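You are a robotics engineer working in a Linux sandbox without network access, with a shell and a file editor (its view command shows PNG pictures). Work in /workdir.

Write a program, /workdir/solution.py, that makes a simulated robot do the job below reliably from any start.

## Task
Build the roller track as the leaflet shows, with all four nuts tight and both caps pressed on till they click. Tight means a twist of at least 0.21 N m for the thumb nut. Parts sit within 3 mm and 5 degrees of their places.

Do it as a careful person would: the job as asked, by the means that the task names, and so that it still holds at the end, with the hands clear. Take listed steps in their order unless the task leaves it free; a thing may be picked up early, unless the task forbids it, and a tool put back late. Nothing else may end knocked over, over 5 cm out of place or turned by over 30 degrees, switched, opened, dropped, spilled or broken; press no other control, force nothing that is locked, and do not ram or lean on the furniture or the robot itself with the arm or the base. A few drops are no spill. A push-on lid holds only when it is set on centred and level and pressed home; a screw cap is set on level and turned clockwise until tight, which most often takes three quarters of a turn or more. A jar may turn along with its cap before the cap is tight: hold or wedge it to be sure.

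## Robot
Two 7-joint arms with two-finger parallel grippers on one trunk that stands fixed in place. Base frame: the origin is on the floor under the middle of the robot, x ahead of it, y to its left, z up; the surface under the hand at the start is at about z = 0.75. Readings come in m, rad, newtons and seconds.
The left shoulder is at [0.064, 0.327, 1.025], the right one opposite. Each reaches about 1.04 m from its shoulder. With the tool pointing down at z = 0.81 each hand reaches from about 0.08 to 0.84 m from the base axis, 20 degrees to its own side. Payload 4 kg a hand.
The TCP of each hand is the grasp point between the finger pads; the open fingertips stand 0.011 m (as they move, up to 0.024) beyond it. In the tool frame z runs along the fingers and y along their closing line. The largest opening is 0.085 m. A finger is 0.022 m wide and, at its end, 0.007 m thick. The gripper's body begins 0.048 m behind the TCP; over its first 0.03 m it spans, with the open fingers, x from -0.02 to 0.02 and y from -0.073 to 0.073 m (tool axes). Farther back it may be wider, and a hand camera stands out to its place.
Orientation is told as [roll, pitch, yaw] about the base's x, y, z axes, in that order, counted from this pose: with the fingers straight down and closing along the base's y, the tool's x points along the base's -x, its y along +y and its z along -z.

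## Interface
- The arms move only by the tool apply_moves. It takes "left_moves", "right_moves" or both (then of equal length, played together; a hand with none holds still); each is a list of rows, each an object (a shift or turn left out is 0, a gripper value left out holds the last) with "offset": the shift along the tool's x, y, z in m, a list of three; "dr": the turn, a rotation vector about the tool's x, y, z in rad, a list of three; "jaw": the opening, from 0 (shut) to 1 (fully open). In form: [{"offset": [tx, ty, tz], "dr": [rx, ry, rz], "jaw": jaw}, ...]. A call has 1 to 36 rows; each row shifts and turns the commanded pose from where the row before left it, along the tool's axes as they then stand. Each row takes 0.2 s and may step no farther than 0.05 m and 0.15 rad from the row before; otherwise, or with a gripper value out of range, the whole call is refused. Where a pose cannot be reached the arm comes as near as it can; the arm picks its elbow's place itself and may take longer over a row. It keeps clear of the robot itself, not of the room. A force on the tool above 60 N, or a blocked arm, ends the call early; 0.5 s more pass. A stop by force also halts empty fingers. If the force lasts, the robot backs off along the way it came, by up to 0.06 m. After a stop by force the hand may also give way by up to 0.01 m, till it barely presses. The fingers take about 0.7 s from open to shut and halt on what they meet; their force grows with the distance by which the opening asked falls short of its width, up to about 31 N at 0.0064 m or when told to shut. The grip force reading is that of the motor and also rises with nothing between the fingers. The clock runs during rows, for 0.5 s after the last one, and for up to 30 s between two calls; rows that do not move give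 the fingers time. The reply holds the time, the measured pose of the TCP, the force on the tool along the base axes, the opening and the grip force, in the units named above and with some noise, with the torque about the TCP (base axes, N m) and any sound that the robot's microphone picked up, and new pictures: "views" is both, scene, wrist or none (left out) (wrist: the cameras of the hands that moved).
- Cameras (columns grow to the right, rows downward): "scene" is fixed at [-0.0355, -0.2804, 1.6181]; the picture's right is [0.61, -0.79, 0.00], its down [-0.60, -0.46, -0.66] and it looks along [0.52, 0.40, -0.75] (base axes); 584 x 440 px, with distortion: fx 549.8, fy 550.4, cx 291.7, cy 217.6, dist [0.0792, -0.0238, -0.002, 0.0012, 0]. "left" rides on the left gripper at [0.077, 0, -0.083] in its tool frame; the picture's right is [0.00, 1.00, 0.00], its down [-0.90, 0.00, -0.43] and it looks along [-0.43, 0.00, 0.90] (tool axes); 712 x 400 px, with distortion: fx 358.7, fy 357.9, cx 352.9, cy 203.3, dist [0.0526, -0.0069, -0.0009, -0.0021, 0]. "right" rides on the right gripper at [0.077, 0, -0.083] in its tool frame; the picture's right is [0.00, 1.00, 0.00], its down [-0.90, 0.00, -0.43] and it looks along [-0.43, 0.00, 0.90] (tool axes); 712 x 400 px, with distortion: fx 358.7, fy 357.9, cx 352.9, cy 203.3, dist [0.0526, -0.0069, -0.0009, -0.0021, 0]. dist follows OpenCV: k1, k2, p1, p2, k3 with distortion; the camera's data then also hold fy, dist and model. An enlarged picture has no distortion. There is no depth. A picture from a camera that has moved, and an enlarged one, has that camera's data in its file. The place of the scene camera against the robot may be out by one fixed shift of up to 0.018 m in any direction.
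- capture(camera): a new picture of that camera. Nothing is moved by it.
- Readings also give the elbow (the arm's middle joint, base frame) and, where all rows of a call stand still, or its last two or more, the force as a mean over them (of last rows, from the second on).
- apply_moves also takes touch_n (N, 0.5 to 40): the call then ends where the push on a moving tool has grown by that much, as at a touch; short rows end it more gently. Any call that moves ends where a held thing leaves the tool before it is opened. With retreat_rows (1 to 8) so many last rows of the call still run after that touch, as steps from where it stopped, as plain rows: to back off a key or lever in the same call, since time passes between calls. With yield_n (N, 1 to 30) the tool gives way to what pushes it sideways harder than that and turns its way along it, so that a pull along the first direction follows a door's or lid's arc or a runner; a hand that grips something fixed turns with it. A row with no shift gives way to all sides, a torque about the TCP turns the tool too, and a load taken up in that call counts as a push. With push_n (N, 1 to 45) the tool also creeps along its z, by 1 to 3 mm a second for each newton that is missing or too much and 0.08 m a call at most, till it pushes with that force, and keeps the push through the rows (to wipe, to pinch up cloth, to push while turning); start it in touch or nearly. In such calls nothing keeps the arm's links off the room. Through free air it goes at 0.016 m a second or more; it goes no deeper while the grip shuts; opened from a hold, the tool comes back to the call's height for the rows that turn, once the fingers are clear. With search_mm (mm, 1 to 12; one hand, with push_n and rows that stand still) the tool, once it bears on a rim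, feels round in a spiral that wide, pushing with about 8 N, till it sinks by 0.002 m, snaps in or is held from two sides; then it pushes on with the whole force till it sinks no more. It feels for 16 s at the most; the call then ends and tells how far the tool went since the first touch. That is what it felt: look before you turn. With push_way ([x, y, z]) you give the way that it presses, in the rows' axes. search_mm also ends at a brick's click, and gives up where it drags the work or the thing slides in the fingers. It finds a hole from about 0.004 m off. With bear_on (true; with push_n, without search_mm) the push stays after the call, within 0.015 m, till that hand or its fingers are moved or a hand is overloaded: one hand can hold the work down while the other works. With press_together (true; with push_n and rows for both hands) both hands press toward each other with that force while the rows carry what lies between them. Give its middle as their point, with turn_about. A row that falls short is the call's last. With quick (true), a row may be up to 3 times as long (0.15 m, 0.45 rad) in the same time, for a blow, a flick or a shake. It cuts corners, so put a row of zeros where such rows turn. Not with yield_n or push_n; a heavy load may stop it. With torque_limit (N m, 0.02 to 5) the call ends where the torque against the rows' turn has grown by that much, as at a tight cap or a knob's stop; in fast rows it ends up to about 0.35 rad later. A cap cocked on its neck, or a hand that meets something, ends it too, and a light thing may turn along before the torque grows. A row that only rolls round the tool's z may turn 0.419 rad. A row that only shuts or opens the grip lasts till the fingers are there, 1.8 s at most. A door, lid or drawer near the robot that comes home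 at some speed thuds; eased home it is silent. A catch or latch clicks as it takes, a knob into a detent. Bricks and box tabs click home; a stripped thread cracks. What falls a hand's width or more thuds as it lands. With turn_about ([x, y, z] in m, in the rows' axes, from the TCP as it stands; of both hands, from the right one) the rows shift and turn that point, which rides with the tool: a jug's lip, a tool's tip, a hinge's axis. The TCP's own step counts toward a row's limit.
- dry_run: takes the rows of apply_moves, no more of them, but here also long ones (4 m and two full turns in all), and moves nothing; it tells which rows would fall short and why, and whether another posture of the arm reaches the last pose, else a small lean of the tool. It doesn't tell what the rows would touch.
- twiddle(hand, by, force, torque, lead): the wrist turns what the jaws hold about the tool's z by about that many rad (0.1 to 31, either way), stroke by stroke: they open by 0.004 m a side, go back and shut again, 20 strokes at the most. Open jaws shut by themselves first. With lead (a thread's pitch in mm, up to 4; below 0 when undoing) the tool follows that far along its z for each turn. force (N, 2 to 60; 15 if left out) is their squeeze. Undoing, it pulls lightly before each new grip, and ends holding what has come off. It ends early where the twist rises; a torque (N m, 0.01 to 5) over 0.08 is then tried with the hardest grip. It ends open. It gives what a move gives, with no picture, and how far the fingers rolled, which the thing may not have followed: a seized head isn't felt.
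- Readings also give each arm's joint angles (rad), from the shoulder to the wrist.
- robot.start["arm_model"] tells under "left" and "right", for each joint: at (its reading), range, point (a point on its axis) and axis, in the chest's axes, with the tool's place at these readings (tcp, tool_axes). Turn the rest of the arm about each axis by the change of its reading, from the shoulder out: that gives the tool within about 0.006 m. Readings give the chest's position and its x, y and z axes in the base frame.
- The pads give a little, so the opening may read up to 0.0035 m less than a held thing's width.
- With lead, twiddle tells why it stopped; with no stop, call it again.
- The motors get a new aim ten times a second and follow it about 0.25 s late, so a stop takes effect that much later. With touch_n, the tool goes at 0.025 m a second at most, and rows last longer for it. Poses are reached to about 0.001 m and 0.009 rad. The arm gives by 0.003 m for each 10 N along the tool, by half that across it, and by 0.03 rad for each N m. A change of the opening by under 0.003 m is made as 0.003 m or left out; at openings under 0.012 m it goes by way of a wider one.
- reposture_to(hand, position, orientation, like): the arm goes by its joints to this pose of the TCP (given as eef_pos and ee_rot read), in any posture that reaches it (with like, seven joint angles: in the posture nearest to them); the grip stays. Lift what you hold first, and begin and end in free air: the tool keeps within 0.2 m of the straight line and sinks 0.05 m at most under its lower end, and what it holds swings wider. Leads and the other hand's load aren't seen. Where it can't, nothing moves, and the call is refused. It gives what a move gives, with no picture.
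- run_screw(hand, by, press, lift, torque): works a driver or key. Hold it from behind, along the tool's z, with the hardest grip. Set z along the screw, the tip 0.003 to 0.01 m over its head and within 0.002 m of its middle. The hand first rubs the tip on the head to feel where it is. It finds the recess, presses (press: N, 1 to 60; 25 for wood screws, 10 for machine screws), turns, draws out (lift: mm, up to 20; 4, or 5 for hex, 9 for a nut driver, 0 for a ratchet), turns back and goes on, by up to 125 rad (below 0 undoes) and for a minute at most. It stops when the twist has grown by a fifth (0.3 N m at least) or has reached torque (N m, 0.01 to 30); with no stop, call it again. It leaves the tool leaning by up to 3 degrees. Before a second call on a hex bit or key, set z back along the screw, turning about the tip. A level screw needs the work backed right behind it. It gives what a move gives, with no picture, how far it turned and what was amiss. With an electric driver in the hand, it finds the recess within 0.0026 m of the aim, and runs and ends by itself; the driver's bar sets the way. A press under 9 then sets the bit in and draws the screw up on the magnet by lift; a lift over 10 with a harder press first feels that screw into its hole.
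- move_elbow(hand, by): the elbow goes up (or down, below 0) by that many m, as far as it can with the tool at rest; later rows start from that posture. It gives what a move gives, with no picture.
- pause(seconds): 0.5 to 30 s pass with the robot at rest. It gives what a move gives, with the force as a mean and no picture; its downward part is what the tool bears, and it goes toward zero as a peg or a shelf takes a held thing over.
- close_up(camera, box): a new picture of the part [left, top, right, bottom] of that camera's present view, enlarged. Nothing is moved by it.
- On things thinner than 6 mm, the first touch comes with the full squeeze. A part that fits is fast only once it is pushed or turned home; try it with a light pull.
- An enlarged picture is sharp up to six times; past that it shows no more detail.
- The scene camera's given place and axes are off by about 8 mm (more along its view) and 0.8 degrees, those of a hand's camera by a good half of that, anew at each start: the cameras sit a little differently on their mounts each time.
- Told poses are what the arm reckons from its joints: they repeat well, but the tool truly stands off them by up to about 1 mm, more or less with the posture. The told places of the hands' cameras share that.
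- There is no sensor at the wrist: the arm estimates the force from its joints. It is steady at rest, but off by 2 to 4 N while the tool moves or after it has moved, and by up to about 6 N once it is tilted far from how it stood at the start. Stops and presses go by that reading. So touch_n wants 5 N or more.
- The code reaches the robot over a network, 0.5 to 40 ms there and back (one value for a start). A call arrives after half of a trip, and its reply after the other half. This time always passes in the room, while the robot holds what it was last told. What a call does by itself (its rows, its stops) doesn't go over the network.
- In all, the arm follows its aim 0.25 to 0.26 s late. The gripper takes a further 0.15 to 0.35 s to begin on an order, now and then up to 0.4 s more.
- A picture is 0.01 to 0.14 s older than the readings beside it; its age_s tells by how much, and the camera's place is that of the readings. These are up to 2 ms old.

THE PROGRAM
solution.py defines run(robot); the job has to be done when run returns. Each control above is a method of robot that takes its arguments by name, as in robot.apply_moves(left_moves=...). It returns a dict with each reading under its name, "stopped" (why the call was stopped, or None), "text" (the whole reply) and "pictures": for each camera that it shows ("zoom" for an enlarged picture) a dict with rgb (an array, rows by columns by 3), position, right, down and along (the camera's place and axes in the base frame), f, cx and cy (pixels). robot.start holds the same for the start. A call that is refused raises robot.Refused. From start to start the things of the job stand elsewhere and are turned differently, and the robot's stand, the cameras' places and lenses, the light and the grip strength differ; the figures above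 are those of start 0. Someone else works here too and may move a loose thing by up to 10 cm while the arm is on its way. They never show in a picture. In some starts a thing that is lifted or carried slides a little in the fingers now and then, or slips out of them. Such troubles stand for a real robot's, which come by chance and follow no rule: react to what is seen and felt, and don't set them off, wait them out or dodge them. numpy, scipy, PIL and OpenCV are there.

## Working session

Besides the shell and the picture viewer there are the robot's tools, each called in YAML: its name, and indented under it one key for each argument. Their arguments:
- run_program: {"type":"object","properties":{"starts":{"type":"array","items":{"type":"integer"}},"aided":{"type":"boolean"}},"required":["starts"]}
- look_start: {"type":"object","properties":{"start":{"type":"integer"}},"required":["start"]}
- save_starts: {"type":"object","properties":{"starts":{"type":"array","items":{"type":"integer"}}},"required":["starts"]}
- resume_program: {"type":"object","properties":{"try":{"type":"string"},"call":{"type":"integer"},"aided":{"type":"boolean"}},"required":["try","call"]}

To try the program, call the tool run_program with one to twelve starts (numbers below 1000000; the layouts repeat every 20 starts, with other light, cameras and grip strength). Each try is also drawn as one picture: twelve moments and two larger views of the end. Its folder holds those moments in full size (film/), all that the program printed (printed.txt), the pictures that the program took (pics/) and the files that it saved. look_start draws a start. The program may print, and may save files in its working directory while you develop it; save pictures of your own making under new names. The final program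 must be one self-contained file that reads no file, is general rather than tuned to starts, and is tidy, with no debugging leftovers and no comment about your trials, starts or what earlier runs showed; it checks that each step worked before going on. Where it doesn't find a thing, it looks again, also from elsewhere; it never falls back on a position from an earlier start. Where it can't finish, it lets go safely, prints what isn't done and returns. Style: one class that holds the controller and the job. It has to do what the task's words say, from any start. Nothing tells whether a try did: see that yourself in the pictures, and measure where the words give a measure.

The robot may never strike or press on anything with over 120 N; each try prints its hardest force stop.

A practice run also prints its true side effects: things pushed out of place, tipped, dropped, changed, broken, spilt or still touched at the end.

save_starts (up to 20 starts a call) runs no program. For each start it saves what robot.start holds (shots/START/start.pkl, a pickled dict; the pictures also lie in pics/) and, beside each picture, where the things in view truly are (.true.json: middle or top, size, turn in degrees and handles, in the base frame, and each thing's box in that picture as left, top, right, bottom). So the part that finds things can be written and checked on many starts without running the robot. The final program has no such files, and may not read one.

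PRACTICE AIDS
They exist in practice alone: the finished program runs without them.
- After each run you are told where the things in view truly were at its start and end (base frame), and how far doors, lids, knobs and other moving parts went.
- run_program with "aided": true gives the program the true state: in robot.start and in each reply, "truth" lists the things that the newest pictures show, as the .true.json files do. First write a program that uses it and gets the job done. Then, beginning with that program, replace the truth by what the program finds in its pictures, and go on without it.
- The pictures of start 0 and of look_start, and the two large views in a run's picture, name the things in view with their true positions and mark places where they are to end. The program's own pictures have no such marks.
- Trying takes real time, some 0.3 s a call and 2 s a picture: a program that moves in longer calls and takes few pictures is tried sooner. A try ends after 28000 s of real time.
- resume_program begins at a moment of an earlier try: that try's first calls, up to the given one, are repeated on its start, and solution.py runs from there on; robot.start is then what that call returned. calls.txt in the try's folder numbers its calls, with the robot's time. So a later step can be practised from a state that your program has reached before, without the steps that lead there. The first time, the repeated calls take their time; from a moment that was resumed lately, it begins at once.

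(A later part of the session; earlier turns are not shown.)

```bash
cd /workdir; ls; wc -l src/*; cat build.sh; ls dev; cat src/d_world.py
```

```text
build.sh
dev
pics
runs
shots
solution.py
src
start0
  293 src/a_geometry.py
   24 src/b0_head.py
  166 src/b_vision.py
  133 src/c_motion.py
  216 src/d_world.py
  196 src/e_plan.py
  312 src/f_job.py
 1340 total
#!/bin/bash
# usage: build.sh [extra dev files]  -> solution.py
cd /workdir; cat src/a_geometry.py src/b0_head.py src/b_vision.py src/c_motion.py src/d_world.py src/e_plan.py src/f_job.py "$@" > solution.py; python3 -c "import ast;ast.parse(open('solution.py').read())"; wc -l solution.py
base.py
calls.sh
cam.py
colors.py
core.py
drops.py
e1.py
e2.py
e3.py
e4.py
e5.py
ev.sh
ev_fn.sh
exp_aim.py
geo.py
inject.py
mont.py
off.py
only_survey.py
ortho.py
ov.py
sub.py
t_aside.py
t_cal.py
t_plan.py
trk.py
vt.py
wrap.py

    # ------------------------------------------------------------ knowing where things are

    def known(self):
        return [self.frame] + self.parts if self.frame else []

    def seated(self, kind=None):
        return [part for part in self.parts if part.seat is not None and (kind is None or part.kind is kind)]

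    def survey(self):
        """Looks over the table with both hands, each time from other places, and finds the frame and the parts."""
        self.overview = []
        ahead = (0, -0.06, 0.04)[self.surveys % 3]
        self.surveys += 1
        for hand in SIDE:
            self.park(hand)
        for hand in ('right', 'left'):
            for x, y, yaw in LOOKOUTS:
                spot = tool_pose((x + ahead, y * SIDE[hand], TABLE + 0.29), yaw * SIDE[hand])
                self.travel(hand, self.within_reach(hand, spot), jaw=FULL_OPENING)
                self.overview.append(self.look(hand))
            if hand not in self.calibrated:
                self.balance(hand, self.overview[-len(LOOKOUTS):])
                self.find_frame()
                self.calibrate(hand)
        self.find_frame()
        self.back_edge = max(self.back_edge, self.frame.pose[0, 3] + 0.11)
        last_seen = [part for part in self.parts if part.seat is None]
        self.review_seats()
        for kind in LEAFLET_ORDER:
            self.find_loose(kind, [part.pose for part in last_seen if part.kind is kind])

    def review_seats(self):
        """Forgets the loose parts, and those of the uppermost kind that the overview does not show in their seats."""
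        uppermost = max((ORDER_OF[part.kind.name] for part in self.put_in.values()), default=0)
        self.parts = []
        for part in sorted(self.put_in.values(), key=lambda each: ORDER_OF[each.kind.name]):
            part.pose = self.frame.pose @ part.seat
            part.views = self.best_views(part.pose[:3, 3])
            fastened = part.home or part.turned > 3
            if fastened or ORDER_OF[part.kind.name] < uppermost or self.sits(part, part.seat):
                self.parts.append(part)

    def sits(self, part, seat):
        """Whether its views show a part in a seat."""
        where = self.frame.pose @ seat
        fit = self.fit(part.kind, where, part.views, [0.002] * 3 + [0.03] * 3, 0.004, self.solids_near(part))
        error = inv(where) @ fit.pose
        return fit.support > 0.45 and norm(error[:3, 3]) < 0.0035 and norm(turn_of(error)) < 0.06

    def loaded_frame(self):
        """The frame's shape, with what hides its outline: the parts seated on it and the shade under its rollers."""
        load = [faces_at(part.seat, each) + (0, 0, 0, 0.002) for part in self.seated() for each in part.kind.pieces]
        load += [faces_at(pose(part.seat[:3, 3] * Y), SHADE) for part in self.seated(ROLLER)]
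        return Record(**{**vars(FRAME), 'pieces': FRAME.pieces + [Record(faces=faces, paint=None) for faces in load]})

    def find_frame(self):
        paints = ['blue'] + [kind.paint for kind in (RAIL, STOP) if self.seated(kind)]
        guesses = [nudged(guess, (self.surface - guess[2, 3]) * UP, turn * UP) for turn in (0, np.pi)
                   for guess in self.candidates(FRAME, self.overview, self.surface + 0.04, paints)[:2]]
        spread = [0.02, 0.02, 1e-5 if self.calibrated else 0.01, 1e-5, 1e-5, 0.1]
        fits = [self.fit(self.loaded_frame(), guess, self.overview, spread, 0.015)
                for guess in guesses + ([self.frame.pose] if self.frame else [])]
        if not fits or max(fit.support for fit in fits) < 0.2:
            raise RuntimeError('the frame is not in sight')
        self.move_frame(max(fits, key=lambda fit: fit.evidence).pose)

    def move_frame(self, where):
        self.frame = self.frame or Record(kind=FRAME)
        self.frame.pose = pose((*where[:2, 3], self.surface), np.arctan2(where[1, 0], where[0, 0]) * UP)
        for part in self.seated():
            part.pose = self.frame.pose @ part.seat

    def calibrate(self, hand):
        """Finds how a camera sits on its hand, from views of the frame from several sides."""
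        side, middle = SIDE[hand], self.frame.pose[:3, 3] + 0.03 * UP
        bearing = self.posture(hand, tool_pose(middle, 0)).bearing
        views = [view for view in self.overview if view.hand == hand]
        for twist, lean in ((0.8, (0, 0)), (1.6, (-0.5, 0)), (2.4, (0, 0.45)), (3.9, (0, 0))):
            tool = tool_pose(middle, bearing + twist * side)
            tool = tool @ pose(turn=(lean[1] * side, lean[0], 0))
            camera = tool @ self.on_tool[hand]
            aim = camera[:3, 3] + 0.27 * unit(camera[:3, 2] - 0.15 * camera[:3, 1])
            self.travel(hand, self.within_reach(hand, nudged(tool, middle - aim)))
            views.append(self.look(hand))
        for twist in (1.5 * np.pi, 0.5 * np.pi):
            self.travel(hand, self.within_reach(hand, tool_pose(middle + 0.09 * UP, bearing + twist)))
            views.append(self.look(hand))
        if not self.calibrated:
            self.feel_surface(hand)
        self.match_camera(hand, views)

    def feel_surface(self, hand):
        """Finds the height of the surface by touching it, straight below the hand, with the closed fingertips."""
        start = self.tool(hand)
        on_table = raised(start, TABLE + tip_length(0) - start[2, 3])
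        self.set_jaws(hand, 0)
        self.glide(hand, raised(on_table, 0.035))
        self.move(hand, raised(on_table, -0.015), step=0.005, touch_n=7)
        self.push(hand, 8)
        height = self.tool(hand)[2, 3] - tip_length(0)
        self.glide(hand, start, step=0.03)
        if abs(height - TABLE) > 0.02:
            raise RuntimeError('the surface inside the frame could not be felt')
        self.surface = height
        self.move_frame(self.frame.pose)

    def match_camera(self, hand, views):
        """Fits the frame, with its pegs at either end, together with the place of a camera on its hand."""
        matches, spread = [], [0.02, 0.02, 1e-5, 0.001, 0.001, 0.1]
        for turn in (0, np.pi):
            where, self.mount[hand] = nudged(self.frame.pose, turn=turn * UP), np.eye(4)
            for reach in (0.015, 0.008, 0.003):
                fit = self.fit(FRAME, where, views, spread, reach, tune=True)
                where = fit.pose
            matches.append((fit, self.mount[hand]))
        fit, self.mount[hand] = max(matches, key=lambda match: match[0].evidence)
        if fit.support < 0.6:
            self.mount[hand] = np.eye(4)
            raise RuntimeError(f'the {hand} camera could not be matched to the frame')
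        self.move_frame(fit.pose)
        self.calibrated.add(hand)

    def track_frame(self, view):
        """Follows shifts of the frame, which stands loose; the larger a shift, the more has to speak for it."""
        screens = [faces_at(part.pose, each) for part in self.parts if part.seat is None for each in part.kind.pieces]
        if self.held:
            screens += [faces_at(view.tool @ self.held.grip, each) for each in self.held.part.kind.pieces]
        fits = [self.fit(self.loaded_frame(), self.frame.pose, [view], [far / 2, far / 2, 1e-5, 1e-5, 1e-5, 2 * far],
                         far, screens) for far in (0.001, 0.004, 0.015)]
        best = np.argmax([fit.evidence - doubt for fit, doubt in zip(fits, (0, 8, 20))])
        if fits[best].support > (0.55, 0.55, 0.75)[best]:
            self.move_frame(fits[best].pose)
        elif all(fit.support < 0.25 and fit.evidence < -25 for fit in fits):
            raise RuntimeError('the frame is not where it was')

    def find_loose(self, kind, last_seen):
        """Adds the parts of a kind that show best in the overview: on the table, on the work or where last seen."""
        missing, found = len(kind.seats) - len(self.seated(kind)), []
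        if not missing:
            return
        low, high = [self.candidates(kind, self.overview, self.surface + kind.rests[0][2, 3] + lift, [kind.paint])
                     for lift in (0, 0.045)]
        for guess in low + [each for each in high if self.over_frame(each[:3, 3])] + last_seen:
            part = Record(kind=kind, pose=guess, seat=None, home=False, turned=0.0, views=self.best_views(guess[:3, 3]))
            if not self.out_of_question(part):
                part.score = np.sort([0.2, *self.identify(part).scores])[-2:].mean()    # glare may spoil some views
                found.append(part)
        for part in sorted(found, key=lambda each: 0.1 * self.doubts(each) - each.score):
            if missing and part.score > 0.44 and not self.out_of_question(part):
                self.parts.append(part)
                missing -= 1

    def doubts(self, part):
        """How often a close look has failed to show a part at this place."""
        return sum(norm(spot - part.pose[:3, 3]) < 0.02 for spot in self.misses)

    def over_frame(self, point):
        return np.all(abs(placed(inv(self.frame.pose), point)[:2]) < np.array(FRAME.plan_size) / 2 + 0.02)

    def best_views(self, point):
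        """The views of the overview that show a point largest, past the fingers."""
        shown = []
        for view in self.overview:
            camera = self.camera(view)
            pixel, _ = project(view, camera, point)
            spans = [span(faces, camera[:3, 3], point - camera[:3, 3], 0.003) for faces in view.fingers]
            if inside(view, pixel, 15) and all(enter > leave for enter, leave in spans):
                shown.append((norm(point - camera[:3, 3]), len(shown), view))
        return [view for _, _, view in sorted(shown)[:4]]

    def out_of_question(self, part):
        """Whether a place is off the table's height, beyond the rollers' rack, or filled by something that is known."""
        middle = part.pose[:3, 3]
        _, along, height = placed(inv(self.frame.pose), middle)
        return not part.views or not -0.008 < height < 0.11 or along > 0.43 or any(
            np.all(faces[:, :3] @ middle - faces[:, 3] < 0.003) for faces in self.solids_near(part))

    def identify(self, part):
        """Works out from its views where a loose part is and how it lies, preferring the plainest way that fits."""
        kind, screens = part.kind, self.solids_near(part)
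        long = kind.plan_size[0] > 0.1
        shift = [0.01, 0.01, 0.004 if kind is ROLLER or len(part.views) < 2 else 0.01]

        def fit(guess, tilt, reach=0.004):
            return self.fit(kind, guess, part.views, shift + [tilt, tilt, 0.2], reach, screens)

        def better(best, others, margin):
            other = max(others, key=lambda each: each.evidence, default=best)
            return other if other.evidence > best.evidence + margin * (abs(best.evidence) + 25) else best

        first = fit(part.pose, 0.03, 0.012 if long else 0.006)
        lengthwise = first.pose[:3, 2 if kind.round else 0]
        there = pose(first.pose[:3, 3], np.arctan2(lengthwise[1], lengthwise[0]) * UP)
        plainest = kind.rests[2 if kind is CAP and self.shows_bore(part.views, first.pose) else 0]
        best = fit(there @ pose(turn=turn_of(plainest)), 1e-5)
        doubtful = best.support < 0.75
        for rest in kind.rests[1:]:
            headed = abs(rest[2, 0]) < 0.5 if long else abs(rest[2, 2]) > 0.99
            guesses = there @ spins(1 if headed else 8) @ pose(turn=turn_of(rest)) if headed or doubtful else ()
            best = better(best, [fit(guess, 1e-5) for guess in guesses], 0.08)
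        best = better(best, [fit(each.pose, 0.1 if long else 0.3) for each in (first, best)], 0.12)
        part.pose = self.unspun(best.pose) if kind.round else best.pose
        return best

    def shows_bore(self, views, cap):
        """Whether the top of a standing cap is dark in the middle, as it is with the mouth up."""
        rings = cap[:3, 3] + np.array([ring(radius, 0.006) for radius in (0.002, 0.006)])
        shades = [sample(view.rgb, project(view, self.camera(view), rings)[0]).mean((1, 2)) for view in views]
        return any(middle < 0.65 * border for middle, border in shades)

    @staticmethod
    def unspun(where):
        """The pose of a round part, turned about its axis so that its y is level."""
        tilt, heading = np.arccos(np.clip(where[2, 2], -1, 1)), np.arctan2(where[1, 2], where[0, 2])
        return pose(where[:3, 3], heading * UP) @ pose(turn=tilt * Y)
```

```bash
cd /workdir; cat src/f_job.py
```

```text
    # ------------------------------------------------------------ handling parts

    def approach(self, part, seat=None, limit=np.inf):
        """Brings a hand over a loose part, and looks and plans again until the plan fits what it sees.

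        The plan takes the part to a seat if one is given and that costs less than `limit`, otherwise to a free spot.
        """
        for looks in range(5):
            plan = seat is not None and self.plan(part, [self.frame.pose @ seat])
            if not plan or plan.cost > limit:
                plan = self.plan_aside(part) or plan or self.plan_drag(part)
            error = inv(self.tool(plan.hand)) @ plan.over
            if looks and plan.hand not in self.parked and norm(error[:3, 3]) < 0.012 and norm(turn_of(error)) < 0.3:
                return plan
            self.travel(plan.hand, plan.over, jaw=plan.width + 0.03)
            part.views = part.views[-3:] + [self.look(plan.hand, part)]
            spot, needed = part.pose[:3, 3], 0.25 if self.doubts(part) else 0.45
            if self.identify(part).scores[-1] < needed:
                self.misses.append(spot)
                raise RuntimeError(f'the {part.kind.name} is not where it was')
        raise RuntimeError(f'the {part.kind.name} looks different each time')

    @staticmethod
    def backed_off(tool, distance):
        """A tool pose drawn upward in the plane of the finger pads."""
        return nudged(tool, distance * unit(UP - tool[2, 1] * tool[:3, 1]))

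    def holds(self, plan):
        return abs(self.opening(plan.hand) - plan.width + 0.0005) < 0.003

    def close_on(self, plan):
        """Lowers the fingers round a part, as far as they will go, and closes them on it."""
        hand, name = plan.hand, plan.part.kind.name
        self.glide(hand, plan.over, jaw=plan.width + plan.room)
        self.glide(hand, self.backed_off(plan.tool, 0.02), step=0.005, touch_n=15)
        if self.move(hand, plan.tool, step=0.005, touch_n=7):
            if norm((self.tool(hand) - plan.tool)[:3, 3]) > max(plan.spare, 0.003):
                tips = Record(pieces=finger_blocks(self.opening(hand))[::4])    # something is just under one of them
                below = self.tool(hand) @ pose(0.038 * UP)
                self.snags.append(Record(kind=tips, pose=below, spot=plan.part.pose[:3, 3]))
                raise RuntimeError(f'the fingers met something above the {name}')
            self.move(hand, self.backed_off(self.tool(hand), 0.002))
        self.set_jaws(hand, 0)
        if not self.holds(plan):
            raise RuntimeError(f'the fingers did not close on the {name} as they should')

    def pick_up(self, plan):
        self.close_on(plan)
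        tool = self.tool(plan.hand)
        plan.grip[:3, 3] += (inv(tool) @ plan.tool)[:3, 3] * [1, 0, 1]
        plan.grip = nudged(plan.grip, turn=turn_of(inv(tool) @ plan.tool) * Y)
        self.held = plan
        self.parts = [part for part in self.parts if part is not plan.part]
        self.glide(plan.hand, self.backed_off(tool, 0.02), step=0.005, touch_n=12)

    def measure_in_hand(self):
        """Finds where the held part is now: it may have slid in the fingers."""
        plan = self.held
        tool, part = self.tool(plan.hand), plan.part
        if not self.holds(plan):
            raise RuntimeError(f'the {part.kind.name} has slipped')
        part.pose = tool @ plan.grip
        view = self.look(plan.hand, part)

        def fit(along, down, swing, slide=(0, 0, 0)):
            if part.kind is ROLLER:    # the one end that shows tells next to nothing of its height and tilt
                down, swing = 0.0005, 1e-5
            return self.fit(part.kind, part.pose, [view], [along, 0.0007, down, 0.01, swing, 0.005], 0.0035,
                            axes=tool[:3, :3], slide=tool[:3, :3] @ slide)

        kept = fit(0.0008, 0.002, 0.01)
        slid = max((fit(0.004, 0.007, 0.12, (x, 0, z)) for x in (-0.005, 0, 0.005) for z in (0, 0.006)),
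                   key=lambda each: each.evidence)
        best = slid if slid.evidence > kept.evidence + 8 else kept
        if max(slid.support, kept.support) < 0.4:
            raise RuntimeError(f'the {part.kind.name} does not sit in the fingers as it should')
        plan.grip = inv(tool) @ best.pose

    def withdraw(self, hand, room=0.011):
        """Opens the fingers by `room`, and draws the hand up."""
        self.set_jaws(hand, self.opening(hand) + room)
        self.move(hand, self.within_reach(hand, self.backed_off(self.tool(hand), 0.025)), step=0.013)
        self.move(hand, self.within_reach(hand, raised(self.tool(hand), 0.05)), jaw=0.06)

    def let_go(self, room):
        plan, self.held = self.held, None
        plan.part.pose, plan.part.views = self.tool(plan.hand) @ plan.grip, []
        self.parts.append(plan.part)
        self.withdraw(plan.hand, room)

    def lay_down(self, where):
        """Sets the held part down at a pose on the table, feeling for the surface."""
        hand = self.held.hand
        target = where @ inv(self.held.grip)
        self.travel(hand, raised(target, 0.02))
        self.move(hand, raised(target, -0.012), step=0.003, touch_n=6)
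        self.let_go(self.held.room)

    def drag(self, plan):
        """Slides a part along under the closed fingertips."""
        hand, part = plan.hand, plan.part
        self.glide(hand, plan.over, jaw=0)
        self.move(hand, raised(plan.tool, -0.004), step=0.005, touch_n=7)
        if (self.tool(hand) - plan.tool)[2, 3] > 0.005:
            raise RuntimeError(f'the fingers met something above the {part.kind.name}')
        self.move(hand, nudged(self.tool(hand), (plan.goal - part.pose)[:3, 3]), step=0.002, push_n=8)
        self.move(hand, raised(self.tool(hand), 0.02), step=0.01)
        self.withdraw(hand)
        part.pose = plan.goal

    def set_aside(self, plan):
        """Moves a part to a free spot, and looks how it lies there."""
        if plan.grip is None:
            self.drag(plan)
        else:
            self.pick_up(plan)
            self.lay_down(plan.goal)
        plan.part.views = [self.look(plan.hand, plan.part)]
        self.identify(plan.part)

    def insert(self, seat):
        """Lowers the held part into its seat, after measuring both it and the frame from just above."""
        plan = self.held
        hand, kind = plan.hand, plan.part.kind
        twin = min(kind.twins, key=lambda each: norm(self.frame.pose @ seat @ each - plan.goal))

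        def aim(height):
            return raised(self.frame.pose @ seat @ twin @ inv(plan.grip), height)

        def gap():
            return (self.tool(hand) - aim(0))[2, 3]

        for height in (0.06 if kind is ROLLER else 0.012, 0.06, 0.012):    # from higher up, more of the frame shows
            self.travel(hand, self.within_reach(hand, aim(kind.entry + height)))
            self.measure_in_hand()
            self.track_frame(self.look(hand))
            self.move(hand, aim(kind.entry + 0.005), aim(-0.004), step=0.004, touch_n=7)
            caught = kind is ROLLER
            if not caught and (kind.home or gap() > 0.0025) and self.holds(plan):
                caught = 'two sides' in self.push(hand, 8, search_mm=2.5)
            if -0.0045 < gap() < (0.7 * min(kind.entry, 0.0105) if caught else 0.0025) and self.holds(plan):
                plan.part.seat, self.put_in[kind.name, *seat[:2, 3]] = seat, plan.part
                return self.let_go(0.011 if kind is ROLLER else 0.024)
        raise RuntimeError(f'the {kind.name} does not go into its seat')

    def shows_in(self, seat, part, hand):
        """Whether a close look shows a part in a seat."""
        self.track_frame(self.look(hand))
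        part.views = [self.look(hand, part)]
        return self.sits(part, seat)

    # ------------------------------------------------------------ the steps of the job

    def fit_part(self, kind, seat):
        """Fetches the loose part of a kind that is nearest to the work, turns it over if need be, and seats it."""
        loose = [part for part in self.parts if part.kind is kind and part.seat is None]
        if not loose:
            raise RuntimeError(f'no loose {kind.name} is in sight')
        loose.sort(key=lambda each: norm((each.pose - self.frame.pose)[:2, 3]))
        ready = (each for each in loose if self.plan(each, [self.frame.pose @ seat]))
        part = next(ready, loose[self.surveys % len(loose)])
        for limit in (3, np.inf, np.inf, np.inf):
            plan = self.approach(part, seat, limit)
            if plan.final:
                self.pick_up(plan)
                self.insert(seat)
                if not self.shows_in(seat, part, plan.hand):
                    raise RuntimeError(f'the {kind.name} is not in its seat')
                return
            self.set_aside(plan)
        raise RuntimeError(f'the {kind.name} could not be turned the right way up')

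    def upright_grip(self, point):
        """The hand and the upright tool pose that reach a point most easily."""
        tools = np.array([tool_pose(point, yaw) for yaw in np.arange(24) * np.pi / 12])
        return self.easiest(tools, {hand: self.strain(hand, tools, 0.02) + 0.3 * tools[:, 0, 0]
                                    + 0.1 * (hand in self.parked) for hand in SIDE})[:2]

    def draw_nearer(self):
        """Slides the work toward the robot by its near rail if a stud is out of reach, after clearing the way."""
        way = -self.frame.pose[:3, 0] * np.sign(self.frame.pose[0, 0])

        def spare_reach(shift):
            tools = [tool_pose((self.frame.pose @ seat)[:3, 3] + shift * way + 0.045 * UP, 0) for seat in NUT.seats]
            stretch = max(min(norm(self.posture(hand, tool).way) for hand in SIDE) for tool in tools)
            return self.upper_arm + self.forearm - stretch

        def in_the_way(part):
            corners = placed(part.pose, part.kind.corners) - self.frame.pose[:3, 3]
            across, ahead = corners @ np.cross(way, UP), corners @ way - FRAME.plan_size[0] / 2
            return across.min() < 0.18 and across.max() > -0.18 and ahead.mean() > 0 and ahead.min() < distance + 0.04

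        if spare_reach(0) > 0.013:
            return
        distance = next((each for each in np.arange(0, 0.14, 0.005) if spare_reach(each) > 0.035), 0.14)
        if any(map(in_the_way, self.parts)):
            self.survey()    # for the room that the rollers have left
        for part in list(self.parts) * 3:
            if in_the_way(part):
                self.set_aside(self.approach(part))
        rail = min(self.seated(RAIL), key=lambda part: part.pose[0, 3], default=None)
        plan = rail and self.plan(rail, [rail.pose])
        if plan:
            hand = plan.hand
            self.travel(hand, plan.over, jaw=plan.width + 0.03)
            self.close_on(plan)
            start = self.tool(hand)
            goal = nudged(start, (distance + 0.007) * way)
            self.move(hand, goal, step=0.006)
            self.move_frame(nudged(self.frame.pose, (self.tool(hand) - start)[:3, 3] * [1, 1, 0]))
            self.move(hand, nudged(self.tool(hand), (self.tool(hand) - goal)[:3, 3]))    # takes the strain off the arm
            self.withdraw(hand, 0.03)
            self.survey()

    def twist(self, nut, hand, by):
        """Turns a nut with the fingers, by so much at the most, and tells whether it stopped at the torque."""
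        down = PITCH * np.clip(nut.turned / (2 * np.pi), 0, 4)
        grip = (self.frame.pose @ nut.seat)[:3, 3] + (tip_length(0.028) - 0.005 - down) * UP
        self.move(hand, tool_pose(grip, yaw_and_lean(self.tool(hand), 0)[0]), step=0.005, touch_n=7)
        text = self.call('twiddle', hand=hand, by=by, lead=np.sign(by) * 1000 * PITCH, torque=TIGHT)['text']
        nut.turned += np.sign(by) * abs(float(re.search(r'rolled: *(\S+)', text)[1]))
        return 'rose to the torque' in text

    def screw_down(self, nut):
        """Turns a nut that sits on its stud down until it is tight; one that binds early is backed off again."""
        hand, tool = self.upright_grip(nut.pose[:3, 3] + 0.02 * UP)
        self.travel(hand, raised(tool, 0.03), jaw=0.045)
        self.track_frame(self.look(hand))
        tight = any(self.twist(nut, hand, 20) for _ in range(6))
        self.withdraw(hand, 0.02)
        home = pose((*nut.seat[:2, 3], NUT.home))
        low = self.shows_in(home, nut, hand)
        if not tight or not (low or nut.turned > 25):
            if not low:
                self.travel(hand, raised(tool, 0.03), jaw=0.045)
                self.twist(nut, hand, -min(nut.turned + 2, 20))
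                nut.turned = 0.0
            raise RuntimeError('a thumb nut did not run down its stud')
        nut.seat, nut.home = home, True

    def press_home(self, cap):
        """Presses a cap that sits on its peg with the closed fingertips until it clicks."""
        hand, tool = self.upright_grip(cap.pose[:3, 3] + (0.011 + tip_length(0)) * UP)
        self.travel(hand, raised(tool, 0.02), jaw=0)
        self.glide(hand, tool, step=0.01)
        clicked = any('snap' in self.push(hand, force) for force in (20, 30, 40, 45))
        self.move(hand, raised(self.tool(hand), 0.01))
        self.withdraw(hand)
        home = pose((*cap.seat[:2, 3], CAP.home))
        if not clicked and not self.shows_in(raised(home, -0.002), cap, hand):
            raise RuntimeError('a cap did not click')
        cap.seat, cap.home = home, True

    def open_seats(self, kind):
        """The seats of a kind that are still empty, those nearer to the robot first."""
        taken = [part.seat for part in self.seated(kind)]
        seats = [seat for seat in kind.seats if all(norm((seat - each)[:2, 3]) > 0.01 for each in taken)]
        return sorted(seats, key=lambda seat: round((self.frame.pose @ seat)[0, 3], 1))

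    def build(self):
        """Does, in the leaflet's order, whatever is not yet done."""
        for kind in LEAFLET_ORDER:
            while self.open_seats(kind):
                if (kind is RAIL or kind is NUT) and self.seated(RAIL):
                    self.draw_nearer()
                self.fit_part(kind, self.open_seats(kind)[0])
            for part in self.seated(kind):
                if kind.home and not part.home:
                    fasten = self.screw_down if kind is NUT else self.press_home
                    fasten(part)

    def put_back(self):
        """Lays what a hand still holds down where it came from."""
        self.call('pause', seconds=1)
        if self.held and self.opening(self.held.hand) > 0.008:
            self.lay_down(self.held.start)

    def attempt(self, step, *arguments):
        """Takes a step and tells whether it worked."""
        try:
            step(*arguments)
        except (RuntimeError, ValueError, self.robot.Refused) as trouble:
            self.report(trouble)
            return False
        return True

    def report(self, trouble):
        print(f'At {self.state["time"]:.0f} s: {trouble}.')

    def run(self):
        """Works until the job is done or has stopped getting any further, and leaves the hands clear."""
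        furthest, setbacks = 0, 0
        while not (self.attempt(self.survey) and self.attempt(self.build)):
            self.attempt(self.put_back)
            self.held = None
            for hand in SIDE.keys() - self.parked:
                self.attempt(self.withdraw, hand)
            progress = sum(1 + part.home for part in self.seated())
            furthest, setbacks = max(furthest, progress), 1 if progress > furthest else setbacks + 1
            if setbacks == PATIENCE:
                break
        for hand in SIDE:
            self.attempt(self.park, hand)
        for kind in LEAFLET_ORDER:
            missing = len(kind.seats) - sum(part.home or not kind.home for part in self.seated(kind))
            if missing:
                print(f'Not done: {missing} of {len(kind.seats)} {kind.name}s.')


def run(robot):
    RollerTrack(robot).run()
```

```bash
cd /workdir; cat src/b0_head.py src/b_vision.py src/c_motion.py
```

```text
class RollerTrack:
    """Drives the robot through the job. A step that goes wrong raises RuntimeError and is tried afresh."""

    def __init__(self, robot):
        self.robot, self.state = robot, robot.start
        joints = {hand: np.array(robot.start['arm_model'][hand]['point']) for hand in SIDE}
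        self.shoulder = {hand: robot.start['chest position'] + points[1] @ np.array(robot.start['chest axes'])
                         for hand, points in joints.items()}
        links = np.diff([*joints['left'][1::2], robot.start['arm_model']['left']['tcp']], axis=0)
        self.upper_arm, self.forearm, self.hand_length = norm(links, axis=1)
        self.mount = {hand: np.eye(4) for hand in SIDE}
        self.gain, self.calibrated = {}, set()
        self.first_view = {hand: self.make_view(hand, robot.start['pictures'][hand]) for hand in SIDE}
        self.on_tool = {hand: inv(view.tool) @ view.told for hand, view in self.first_view.items()}
        self.grid = np.dstack(np.meshgrid(np.arange(0.2, 0.98, CELL), np.arange(-0.66, 0.66, CELL), indexing='ij'))
        self.surface = TABLE
        self.overview, self.surveys, self.misses, self.snags = [], 0, [], []
        self.back_edge = 0.0
        self.frame, self.parts, self.put_in = None, [], {}
        self.held = None
        self.parked = set()

    # ------------------------------------------------------------ measuring in pictures

    def make_view(self, hand, picture):
        axes = np.column_stack([picture[name] for name in ('right', 'down', 'along')])
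        told, tool = pose(picture['position'], turn_of(axes)), self.tool(hand)
        return Record(hand=hand, told=told, tool=tool, lens=picture.get('dist', np.zeros(5)),
                      rgb=cv2.GaussianBlur(np.asarray(picture['rgb'], np.float32), (0, 0), 0.7),
                      focal=np.array([picture['f'], picture.get('fy', picture['f'])]),
                      middle=np.array([picture['cx'], picture['cy']]),
                      fingers=[faces_at(tool, each) for each in finger_blocks(self.opening(hand))])

    def camera(self, view):
        return view.told @ self.mount[view.hand]

    def balance(self, hand, views):
        """Scales a camera's colours by the wood, which fills most of its pictures."""
        rgb = np.vstack([view.rgb[:240:4, ::4].reshape(-1, 3) for view in views])
        wood = rgb[(rgb[:, 0] > 1.1 * rgb[:, 2]) & (rgb[:, 0] < 2 * rgb[:, 2])]
        self.gain[hand] = (np.array([1.1, 1, 0.8]) / np.median(wood, axis=0)).astype(np.float32)

    def solids_near(self, part):
        """The faces of the other known things that may hide a part."""
        return [faces_at(other.pose, each) for other in self.known() if other is not part
                for each in other.kind.pieces
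                if norm(placed(other.pose, each.corners.mean(0)) - part.pose[:3, 3]) < 0.25]

    def trace(self, kind, where, view, reach, screens):
        """Looks for the outline of a part within `reach` of where it should show.

        Gives, for each point of it that should be in sight: its place, the outward direction across the line of
        sight, the size of a pixel there, how far out the edge lies (nan if none), and how like the paint it is beyond.
        """
        camera = self.camera(view)
        eye, found = camera[:3, 3], []
        for paint, edges in kind.outline.items():
            points, (ways, lefts, rights) = placed(where, edges[:, 0]), edges[:, 1:].swapaxes(0, 1) @ where[:3, :3].T
            sight = points - eye
            facing = -dot(unit(sight), np.array([lefts, rights]))
            side = 1 * (facing[0] > 0) - 1 * (facing[1] > 0)
            side[(facing.max(0) < GLANCING) & (dot(lefts, rights) < 0.5)] = 0
            pixels, depth = project(view, camera, points)
            crosswise = norm(np.cross(unit(sight), ways), axis=1) > 0.2
            keep = np.flatnonzero((side != 0) & inside(view, pixels, 5) & crosswise)
            for each in kind.pieces:
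                enter, leave = span(faces_at(where, each), eye, sight[keep], -0.0002)
                keep = keep[(enter > leave) | ((enter > 0.999) & (paint != each.paint))]
            for faces in view.fingers + screens:
                enter, leave = span(faces, eye, sight[keep], 0.0005)
                keep = keep[(enter > leave) | (enter > 0.99)]
            if len(keep):
                outward = unit(np.cross(sight[keep], ways[keep])) * side[keep, None]
                pixel = depth[keep] / view.focal[0]
                offset, beyond = self.edge_offsets(view, paint, points[keep], ways[keep], outward, pixel, reach)
                found.append(np.column_stack([points[keep], outward, pixel, offset, beyond]))
        return np.vstack(found) if found else np.zeros((0, 9))

    def edge_offsets(self, view, paint, points, ways, outward, pixel, reach):
        """Where, along short lines across an outline, the paint gives way, and how like it their outer ends are."""
        reach = np.maximum(reach, 2.5 * pixel)
        step = np.maximum(0.5 * pixel, reach / 24)
        half, gap = int(np.median(reach / step)) + 1, max(2, int(np.median(2 * pixel / step)))
        marks = np.arange(-half - gap, half + gap + 1)
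        lines = points[:, None] + (step[:, None] * marks)[..., None] * outward[:, None]
        spread = ways * np.maximum(1.3 * pixel, 0.0003)[:, None]
        camera = self.camera(view)
        rgb = np.mean([sample(view.rgb, project(view, camera, lines + k * spread[:, None])[0]) for k in (-1, 0, 1)], 0)
        rgb *= self.gain[view.hand]
        like = likeness(rgb, paint)
        drop = like[:, :-2 * gap] - like[:, 2 * gap:]
        drop = np.clip(abs(drop) if paint == 'rim' else drop, 0, 1)
        change = (rgb[:, 2:] - rgb[:, :-2])[:, gap - 1:len(marks) - gap - 1]
        if paint in ('blue', 'yellow', 'red'):
            tone = unit(np.sum(rgb * like[..., None] ** 4, axis=1, keepdims=True))
            change = change - 0.85 * tone * dot(change, tone)[..., None]    # mere shading makes no outline
        change = norm(change, axis=2)
        marks = marks[gap:-gap]
        best = np.argmax(drop * np.sqrt(change) * (1 - 0.4 * (marks / half) ** 2), axis=1)
        rows = np.arange(len(best))
        peak = change * (abs(marks - marks[best, None]) <= gap)
        peak = np.clip(peak - 0.7 * peak.max(1, keepdims=True), 0, None) + 1e-12
        offset = step * (peak @ marks) / peak.sum(1)
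        offset[(drop[rows, best] <= 0.2) | (abs(offset) >= reach)] = np.nan
        return offset, like[:, -1] * (paint not in ('rim', 'band'))

    def fit(self, kind, start, views, spread, reach, screens=(), axes=np.eye(3), slide=(0, 0, 0), tune=False):
        """The pose near `start` at which a part's outline matches the views best.

        `spread` tells how far (3 shifts, 3 turns, along `axes`) it may be from `start`; the search begins `slide`
        away. With `tune`, the camera's place on the hand is fitted too. The outline may show a little swollen or
        shrunk. `support` is the share of the outline in sight that was found; `scores` tells it view by view, less the
        share that has more of the paint outside; `evidence` counts the points found against those missed.
        """
        spread = np.r_[spread, np.array([6e-3] * 3 + [0.012] * 3) * (1 if tune else 1e-6), 0.5]
        basis = block_diag(np.kron(np.eye(4), axes), 1)
        stiffness = basis @ np.diag(spread ** -2.0) @ basis.T
        where, total = nudged(start, slide), np.r_[slide, np.zeros(10)]
        for reach in [*np.geomspace(reach, 0.001, 2 + int(2.5 * np.log(reach / 0.001))), 0.001]:
            traces = [self.trace(kind, where, view, reach, list(screens)) for view in views]
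            slopes, offsets, weights = [], [], []
            for view, trace in zip(views, traces):
                trace, camera = trace[np.isfinite(trace[:, 7])], self.camera(view)
                points, outward, pixel = trace[:, :3], trace[:, 3:6], trace[:, 6]
                slopes.append(np.column_stack([
                    outward, np.cross(points - where[:3, 3], outward), -outward @ camera[:3, :3],
                    np.cross(camera[:3, 3] - points, outward) @ camera[:3, :3], pixel]))
                offsets.append(trace[:, 7] - total[12] * pixel)
                weights.append(1 / (1.5 * pixel + 0.0002) ** 2 / (1 + len(trace) / 100))
            slopes, offsets, weights = np.vstack(slopes), np.concatenate(offsets), np.concatenate(weights)
            change = np.zeros(13)
            for scale in (1, 0.5, 0.3, 0.25, 0.25):
                weighted = slopes.T * weights / (1 + ((offsets - slopes @ change) / (scale * reach + 0.0003)) ** 2)
                change = np.linalg.solve(weighted @ slopes + stiffness, weighted @ offsets - stiffness @ total)
            total += change
            where = nudged(where, change[:3], change[3:6])
            if tune:
                self.mount[views[0].hand] = self.mount[views[0].hand] @ pose(change[6:9], change[9:12])
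        misfits = [np.nan_to_num(trace[:, 7], nan=1) / (0.0004 + trace[:, 6]) for trace in traces]
        found = np.array([np.exp(-0.5 * misfit ** 2).sum() for misfit in misfits])
        spilt, sought = np.array([(trace[:, 8].sum(), len(trace)) for trace in traces]).T
        return Record(pose=where, support=found.sum() / (sought.sum() + 4), evidence=np.sum(found - sought / 2),
                      scores=(found - spilt) / (sought + 8))

    def top_view(self, views, height, pictures):
        """The mean of pictures, as seen on a level plane from above."""
        points = np.dstack([self.grid, np.full(self.grid.shape[:2], height)])
        total, count = 0, 0
        for view, picture in zip(views, pictures):
            camera = self.camera(view)
            clear = np.ones(view.rgb.shape[:2], np.float32)
            for each in finger_blocks(FULL_OPENING):
                corners = project(view, camera, placed(view.tool, each.corners))[0]
                cv2.fillConvexPoly(clear, cv2.convexHull(np.clip(corners, -2000, 2000).astype(np.int32)), 0)
            pixels, _ = project(view, camera, points)
            steep = unit(camera[:3, 3] - points)[..., 2]
            weight = sample(cv2.erode(clear, np.ones((15, 15))), pixels) * inside(view, pixels)
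            weight = weight * steep ** 6 * (steep > 0.6)
            total, count = total + sample(picture, pixels) * weight, count + weight
        return (total / (count + 1e-6)).astype(np.float32)

    def candidates(self, kind, views, height, paints):
        """Poses, likeliest first, at which a patch of a part's colour and size shows on a level plane."""
        masks = [np.max([likeness(view.rgb * self.gain[view.hand], paint) for paint in paints], 0) ** 2
                 for view in views]
        top = self.top_view(views, height, masks)
        length, width = kind.plan_size
        cells = int((np.hypot(length, width) / 2 + 0.012) / CELL)
        offsets = CELL * np.dstack(np.mgrid[-cells:cells + 1, -cells:cells + 1])
        yaws = np.arange(0, np.pi, np.pi / 48) if length != width else np.zeros(1)
        scores = []
        for yaw in yaws:
            along, across = np.moveaxis(abs(offsets @ pose(turn=yaw * UP)[:2, :2]), -1, 0)
            if length == width:
                out = np.hypot(along, across) - length / 2
            else:
                out = np.maximum(along - length / 2, across - width / 2)
            body = (out < 0) & (out > -0.022)
            beside = ~body & (out < 0.012) & (out > -0.04)
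            scores.append(cv2.filter2D(top, -1, (body / body.sum() - beside / beside.sum()).astype(np.float32)))
        score, found = np.max(scores, 0), []
        while score.max() > 0.25 and len(found) < 14:
            cell = np.unravel_index(np.argmax(score), score.shape)
            yaw = yaws[np.argmax([each[cell] for each in scores])]
            found.append(nudged(pose((*self.grid[cell], height), turn_of(kind.rests[0])), turn=yaw * UP))
            along, across = np.moveaxis(abs((self.grid - self.grid[cell]) @ pose(turn=yaw * UP)[:2, :2]), -1, 0)
            score[(along < 0.6 * length + 0.005) & (across < 0.6 * width + 0.005)] = 0
        return found

    # ------------------------------------------------------------ moving

    def call(self, control, **arguments):
        reply = getattr(self.robot, control)(**arguments)
        if 'left_eef_pos' in reply:
            self.state = reply
        return reply

    def tool(self, hand):
        turn = Rotation.from_euler('xyz', self.state[hand + '_ee_rot']).as_rotvec()
        return pose(self.state[hand + '_eef_pos'], turn) @ FINGERS_DOWN

    def opening(self, hand):
        return self.state[hand + '_width']

    def posture(self, hand, tools):
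        """How an arm stands at tool poses, elbow up: its bearing and reach, and its wrist's twist, bend and droop."""
        along = tools[..., :3, 2]
        way = tools[..., :3, 3] - self.hand_length * along - self.shoulder[hand]
        stretch = norm(way, axis=-1, keepdims=True)
        cosine = np.clip((self.forearm ** 2 + stretch ** 2 - self.upper_arm ** 2) / (2 * self.forearm * stretch), -1, 1)
        level = unit(np.cross(UP, way))
        forearm = cosine * unit(way) + np.sqrt(1 - cosine ** 2) * np.cross(level, unit(way))
        twist = np.arctan2(-dot(forearm, tools[..., :3, 1]), -dot(forearm, tools[..., :3, 0])) % (2 * np.pi)
        return Record(bearing=np.arctan2(way[..., 1], way[..., 0]), way=way, forearm=forearm, twist=twist,
                      bend=np.arccos(np.clip(dot(forearm, along), -1, 1)), droop=dot(np.cross(level, forearm), along))

    def strain(self, hand, tools, lift=0.0):
        """How awkward tool poses are for an arm; infinite where it cannot take them and rise from them by `lift`."""
        arm = self.posture(hand, tools)
        spare = self.upper_arm + self.forearm - 0.008 - norm(arm.way + lift * UP, axis=-1)
        lean, twist = np.arccos(np.clip(-tools[..., 2, 2], -1, 1)), abs(arm.twist - np.pi)
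        cost = 3 * lean ** 2 + 0.6 * ramp(spare, 0.04, 0) ** 2 + ramp(twist, 1.8, 2.7) ** 2 + 0.03 * twist
        past_middle = -SIDE[hand] * (self.shoulder[hand][1] + arm.way[..., 1])
        possible = ((spare > 0) & (norm(arm.way[..., :2], axis=-1) > 0.24) & (past_middle < 0.28) & (twist < 2.7)
                    & (arm.bend > 0.4) & (arm.bend < 1.9) & (arm.droop > -0.1) & (lean < 1.14))
        return np.where(possible, cost, np.inf)

    def within_reach(self, hand, tool):
        """A tool pose, turned toward the line of the forearm and drawn toward the shoulder as far as needed."""
        arm = self.posture(hand, tool)
        tool = nudged(tool, turn=max(0, arm.bend - 1.92) * unit(np.cross(tool[:3, 2], arm.forearm)))
        way = self.posture(hand, tool).way
        level = np.sqrt((self.upper_arm + self.forearm - 0.015) ** 2 - way[2] ** 2)
        return nudged(tool, -unit(way * [1, 1, 0]) * max(0, norm(way[:2]) - level))

    def move(self, hand, *targets, step=0.045, jaw=None, **options):
        """Takes the tool through poses in straight lines, and says why if it was stopped."""
        now, rows = self.tool(hand), []
        twist = np.pi - SIDE[hand] * self.state[hand + '_joint angles'][6]
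        here = np.hstack([now[:3, 3], *yaw_and_lean(now, self.posture(hand, now).bearing + twist)])
        for target in targets:
            arm = self.posture(hand, target)
            there = np.hstack([target[:3, 3], *yaw_and_lean(target, arm.bearing + arm.twist)])
            change = there - here
            count = int(max(norm(change[:3]) / step, (abs(change[3]) + norm(change[4:])) / 0.14)) + 1
            for each in np.linspace(here, there, count + 1)[1:]:
                then = tool_pose(each[:3], each[3], each[4:])
                rows.append({'offset': (inv(now) @ then)[:3, 3].tolist(), 'dr': turn_of(inv(now) @ then).tolist()})
                now = then
            here = there
        if jaw is not None:
            rows[0]['jaw'] = min(jaw / FULL_OPENING, 1.0)
        self.parked.discard(hand)
        for first in range(0, len(rows), 36):
            stopped = self.call('apply_moves', **{hand + '_moves': rows[first:first + 36]}, **options)['stopped']
            if stopped:
                return stopped
        return None

    def glide(self, hand, *targets, **options):
        """A move through free air, which has to arrive."""
        stopped = self.move(hand, *targets, **options)
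        error = inv(self.tool(hand)) @ targets[-1]
        if stopped or norm(error[:3, 3]) > 0.008 or norm(turn_of(error)) > 0.05:
            raise RuntimeError(f'the {hand} hand did not get where it was going ({stopped})')

    def ceiling(self):
        """The height at which the empty hand passes over all that is known."""
        tops = [placed(part.pose, part.kind.corners)[:, 2].max() for part in self.parts]
        return HEADROOM + max([self.surface + FRAME.corners[:, 2].max(), *tops])

    def travel(self, hand, target, jaw=None):
        """Goes to a pose by way of a height that clears the work, with the other arm out of the way."""
        for other in SIDE.keys() - {hand}:
            self.park(other)
        now = self.tool(hand)
        error = inv(now) @ target
        if norm((target - now)[:2, 3]) < 0.015 and norm(turn_of(error)) < 0.15:
            return self.glide(hand, target, jaw=jaw)
        ceiling = self.ceiling()
        if self.held:
            ceiling += max(0, -min(placed(each @ self.held.grip, self.held.part.kind.corners)[:, 2].min() - each[2, 3]
                                   for each in (now, target)) - 0.04)
        over = [self.within_reach(hand, raised(each, ceiling - each[2, 3])) if each[2, 3] < ceiling - 0.005 else each
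                for each in (now, target)]
        self.glide(hand, *(over[1:] if over[0] is now else over), jaw=jaw)
        if over[1] is not target:
            self.glide(hand, target, step=0.03)

    def push(self, hand, force, **options):
        """Presses straight down with a force, and gives the reply's text."""
        way = (-UP @ self.tool(hand)[:3, :3]).tolist()
        return self.call('apply_moves', **{hand + '_moves': [{}] * 8}, push_n=force, push_way=way, **options)['text']

    def set_jaws(self, hand, opening):
        self.call('apply_moves', **{hand + '_moves': [{'jaw': min(opening / FULL_OPENING, 1.0)}]})

    def park(self, hand):
        """Takes an arm to its own side and gives it the posture that the plans count on."""
        if hand in self.parked:
            return
        now = self.tool(hand)
        if now[2, 3] < self.ceiling() + 0.06:
            self.move(hand, self.within_reach(hand, raised(now, self.ceiling() + 0.07 - now[2, 3])))
        self.call('reposture_to', hand=hand, position=[0.34, 0.48 * SIDE[hand], TABLE + 0.28],
                  orientation=[0, 0, QUARTER * SIDE[hand]], like=ELBOW_UP)
        self.parked.add(hand)

    def look(self, hand, part=None):
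        """A view from a hand's camera, enlarged round a part if one is given."""
        if part is None:
            return self.make_view(hand, self.call('capture', camera=hand)['pictures'][hand])
        wide = self.first_view[hand]
        camera = self.tool(hand) @ self.on_tool[hand] @ self.mount[hand]
        pixels, depth = project(wide, camera, placed(part.pose, part.kind.corners))
        size, margin = np.array(wide.rgb.shape[1::-1]), 0.014 * wide.focal[0] / np.median(depth)
        low, high = np.clip([pixels.min(0) - margin, pixels.max(0) + margin], 0, size)
        half = size * np.clip(np.max((high - low) / size), 0.25, 1) / 2
        middle = np.clip((low + high) / 2, half, size - half)
        box = [int(each) for each in (*(middle - half), *(middle + half))]
        return self.make_view(hand, self.call('close_up', camera=hand, box=box)['pictures']['zoom'])
```

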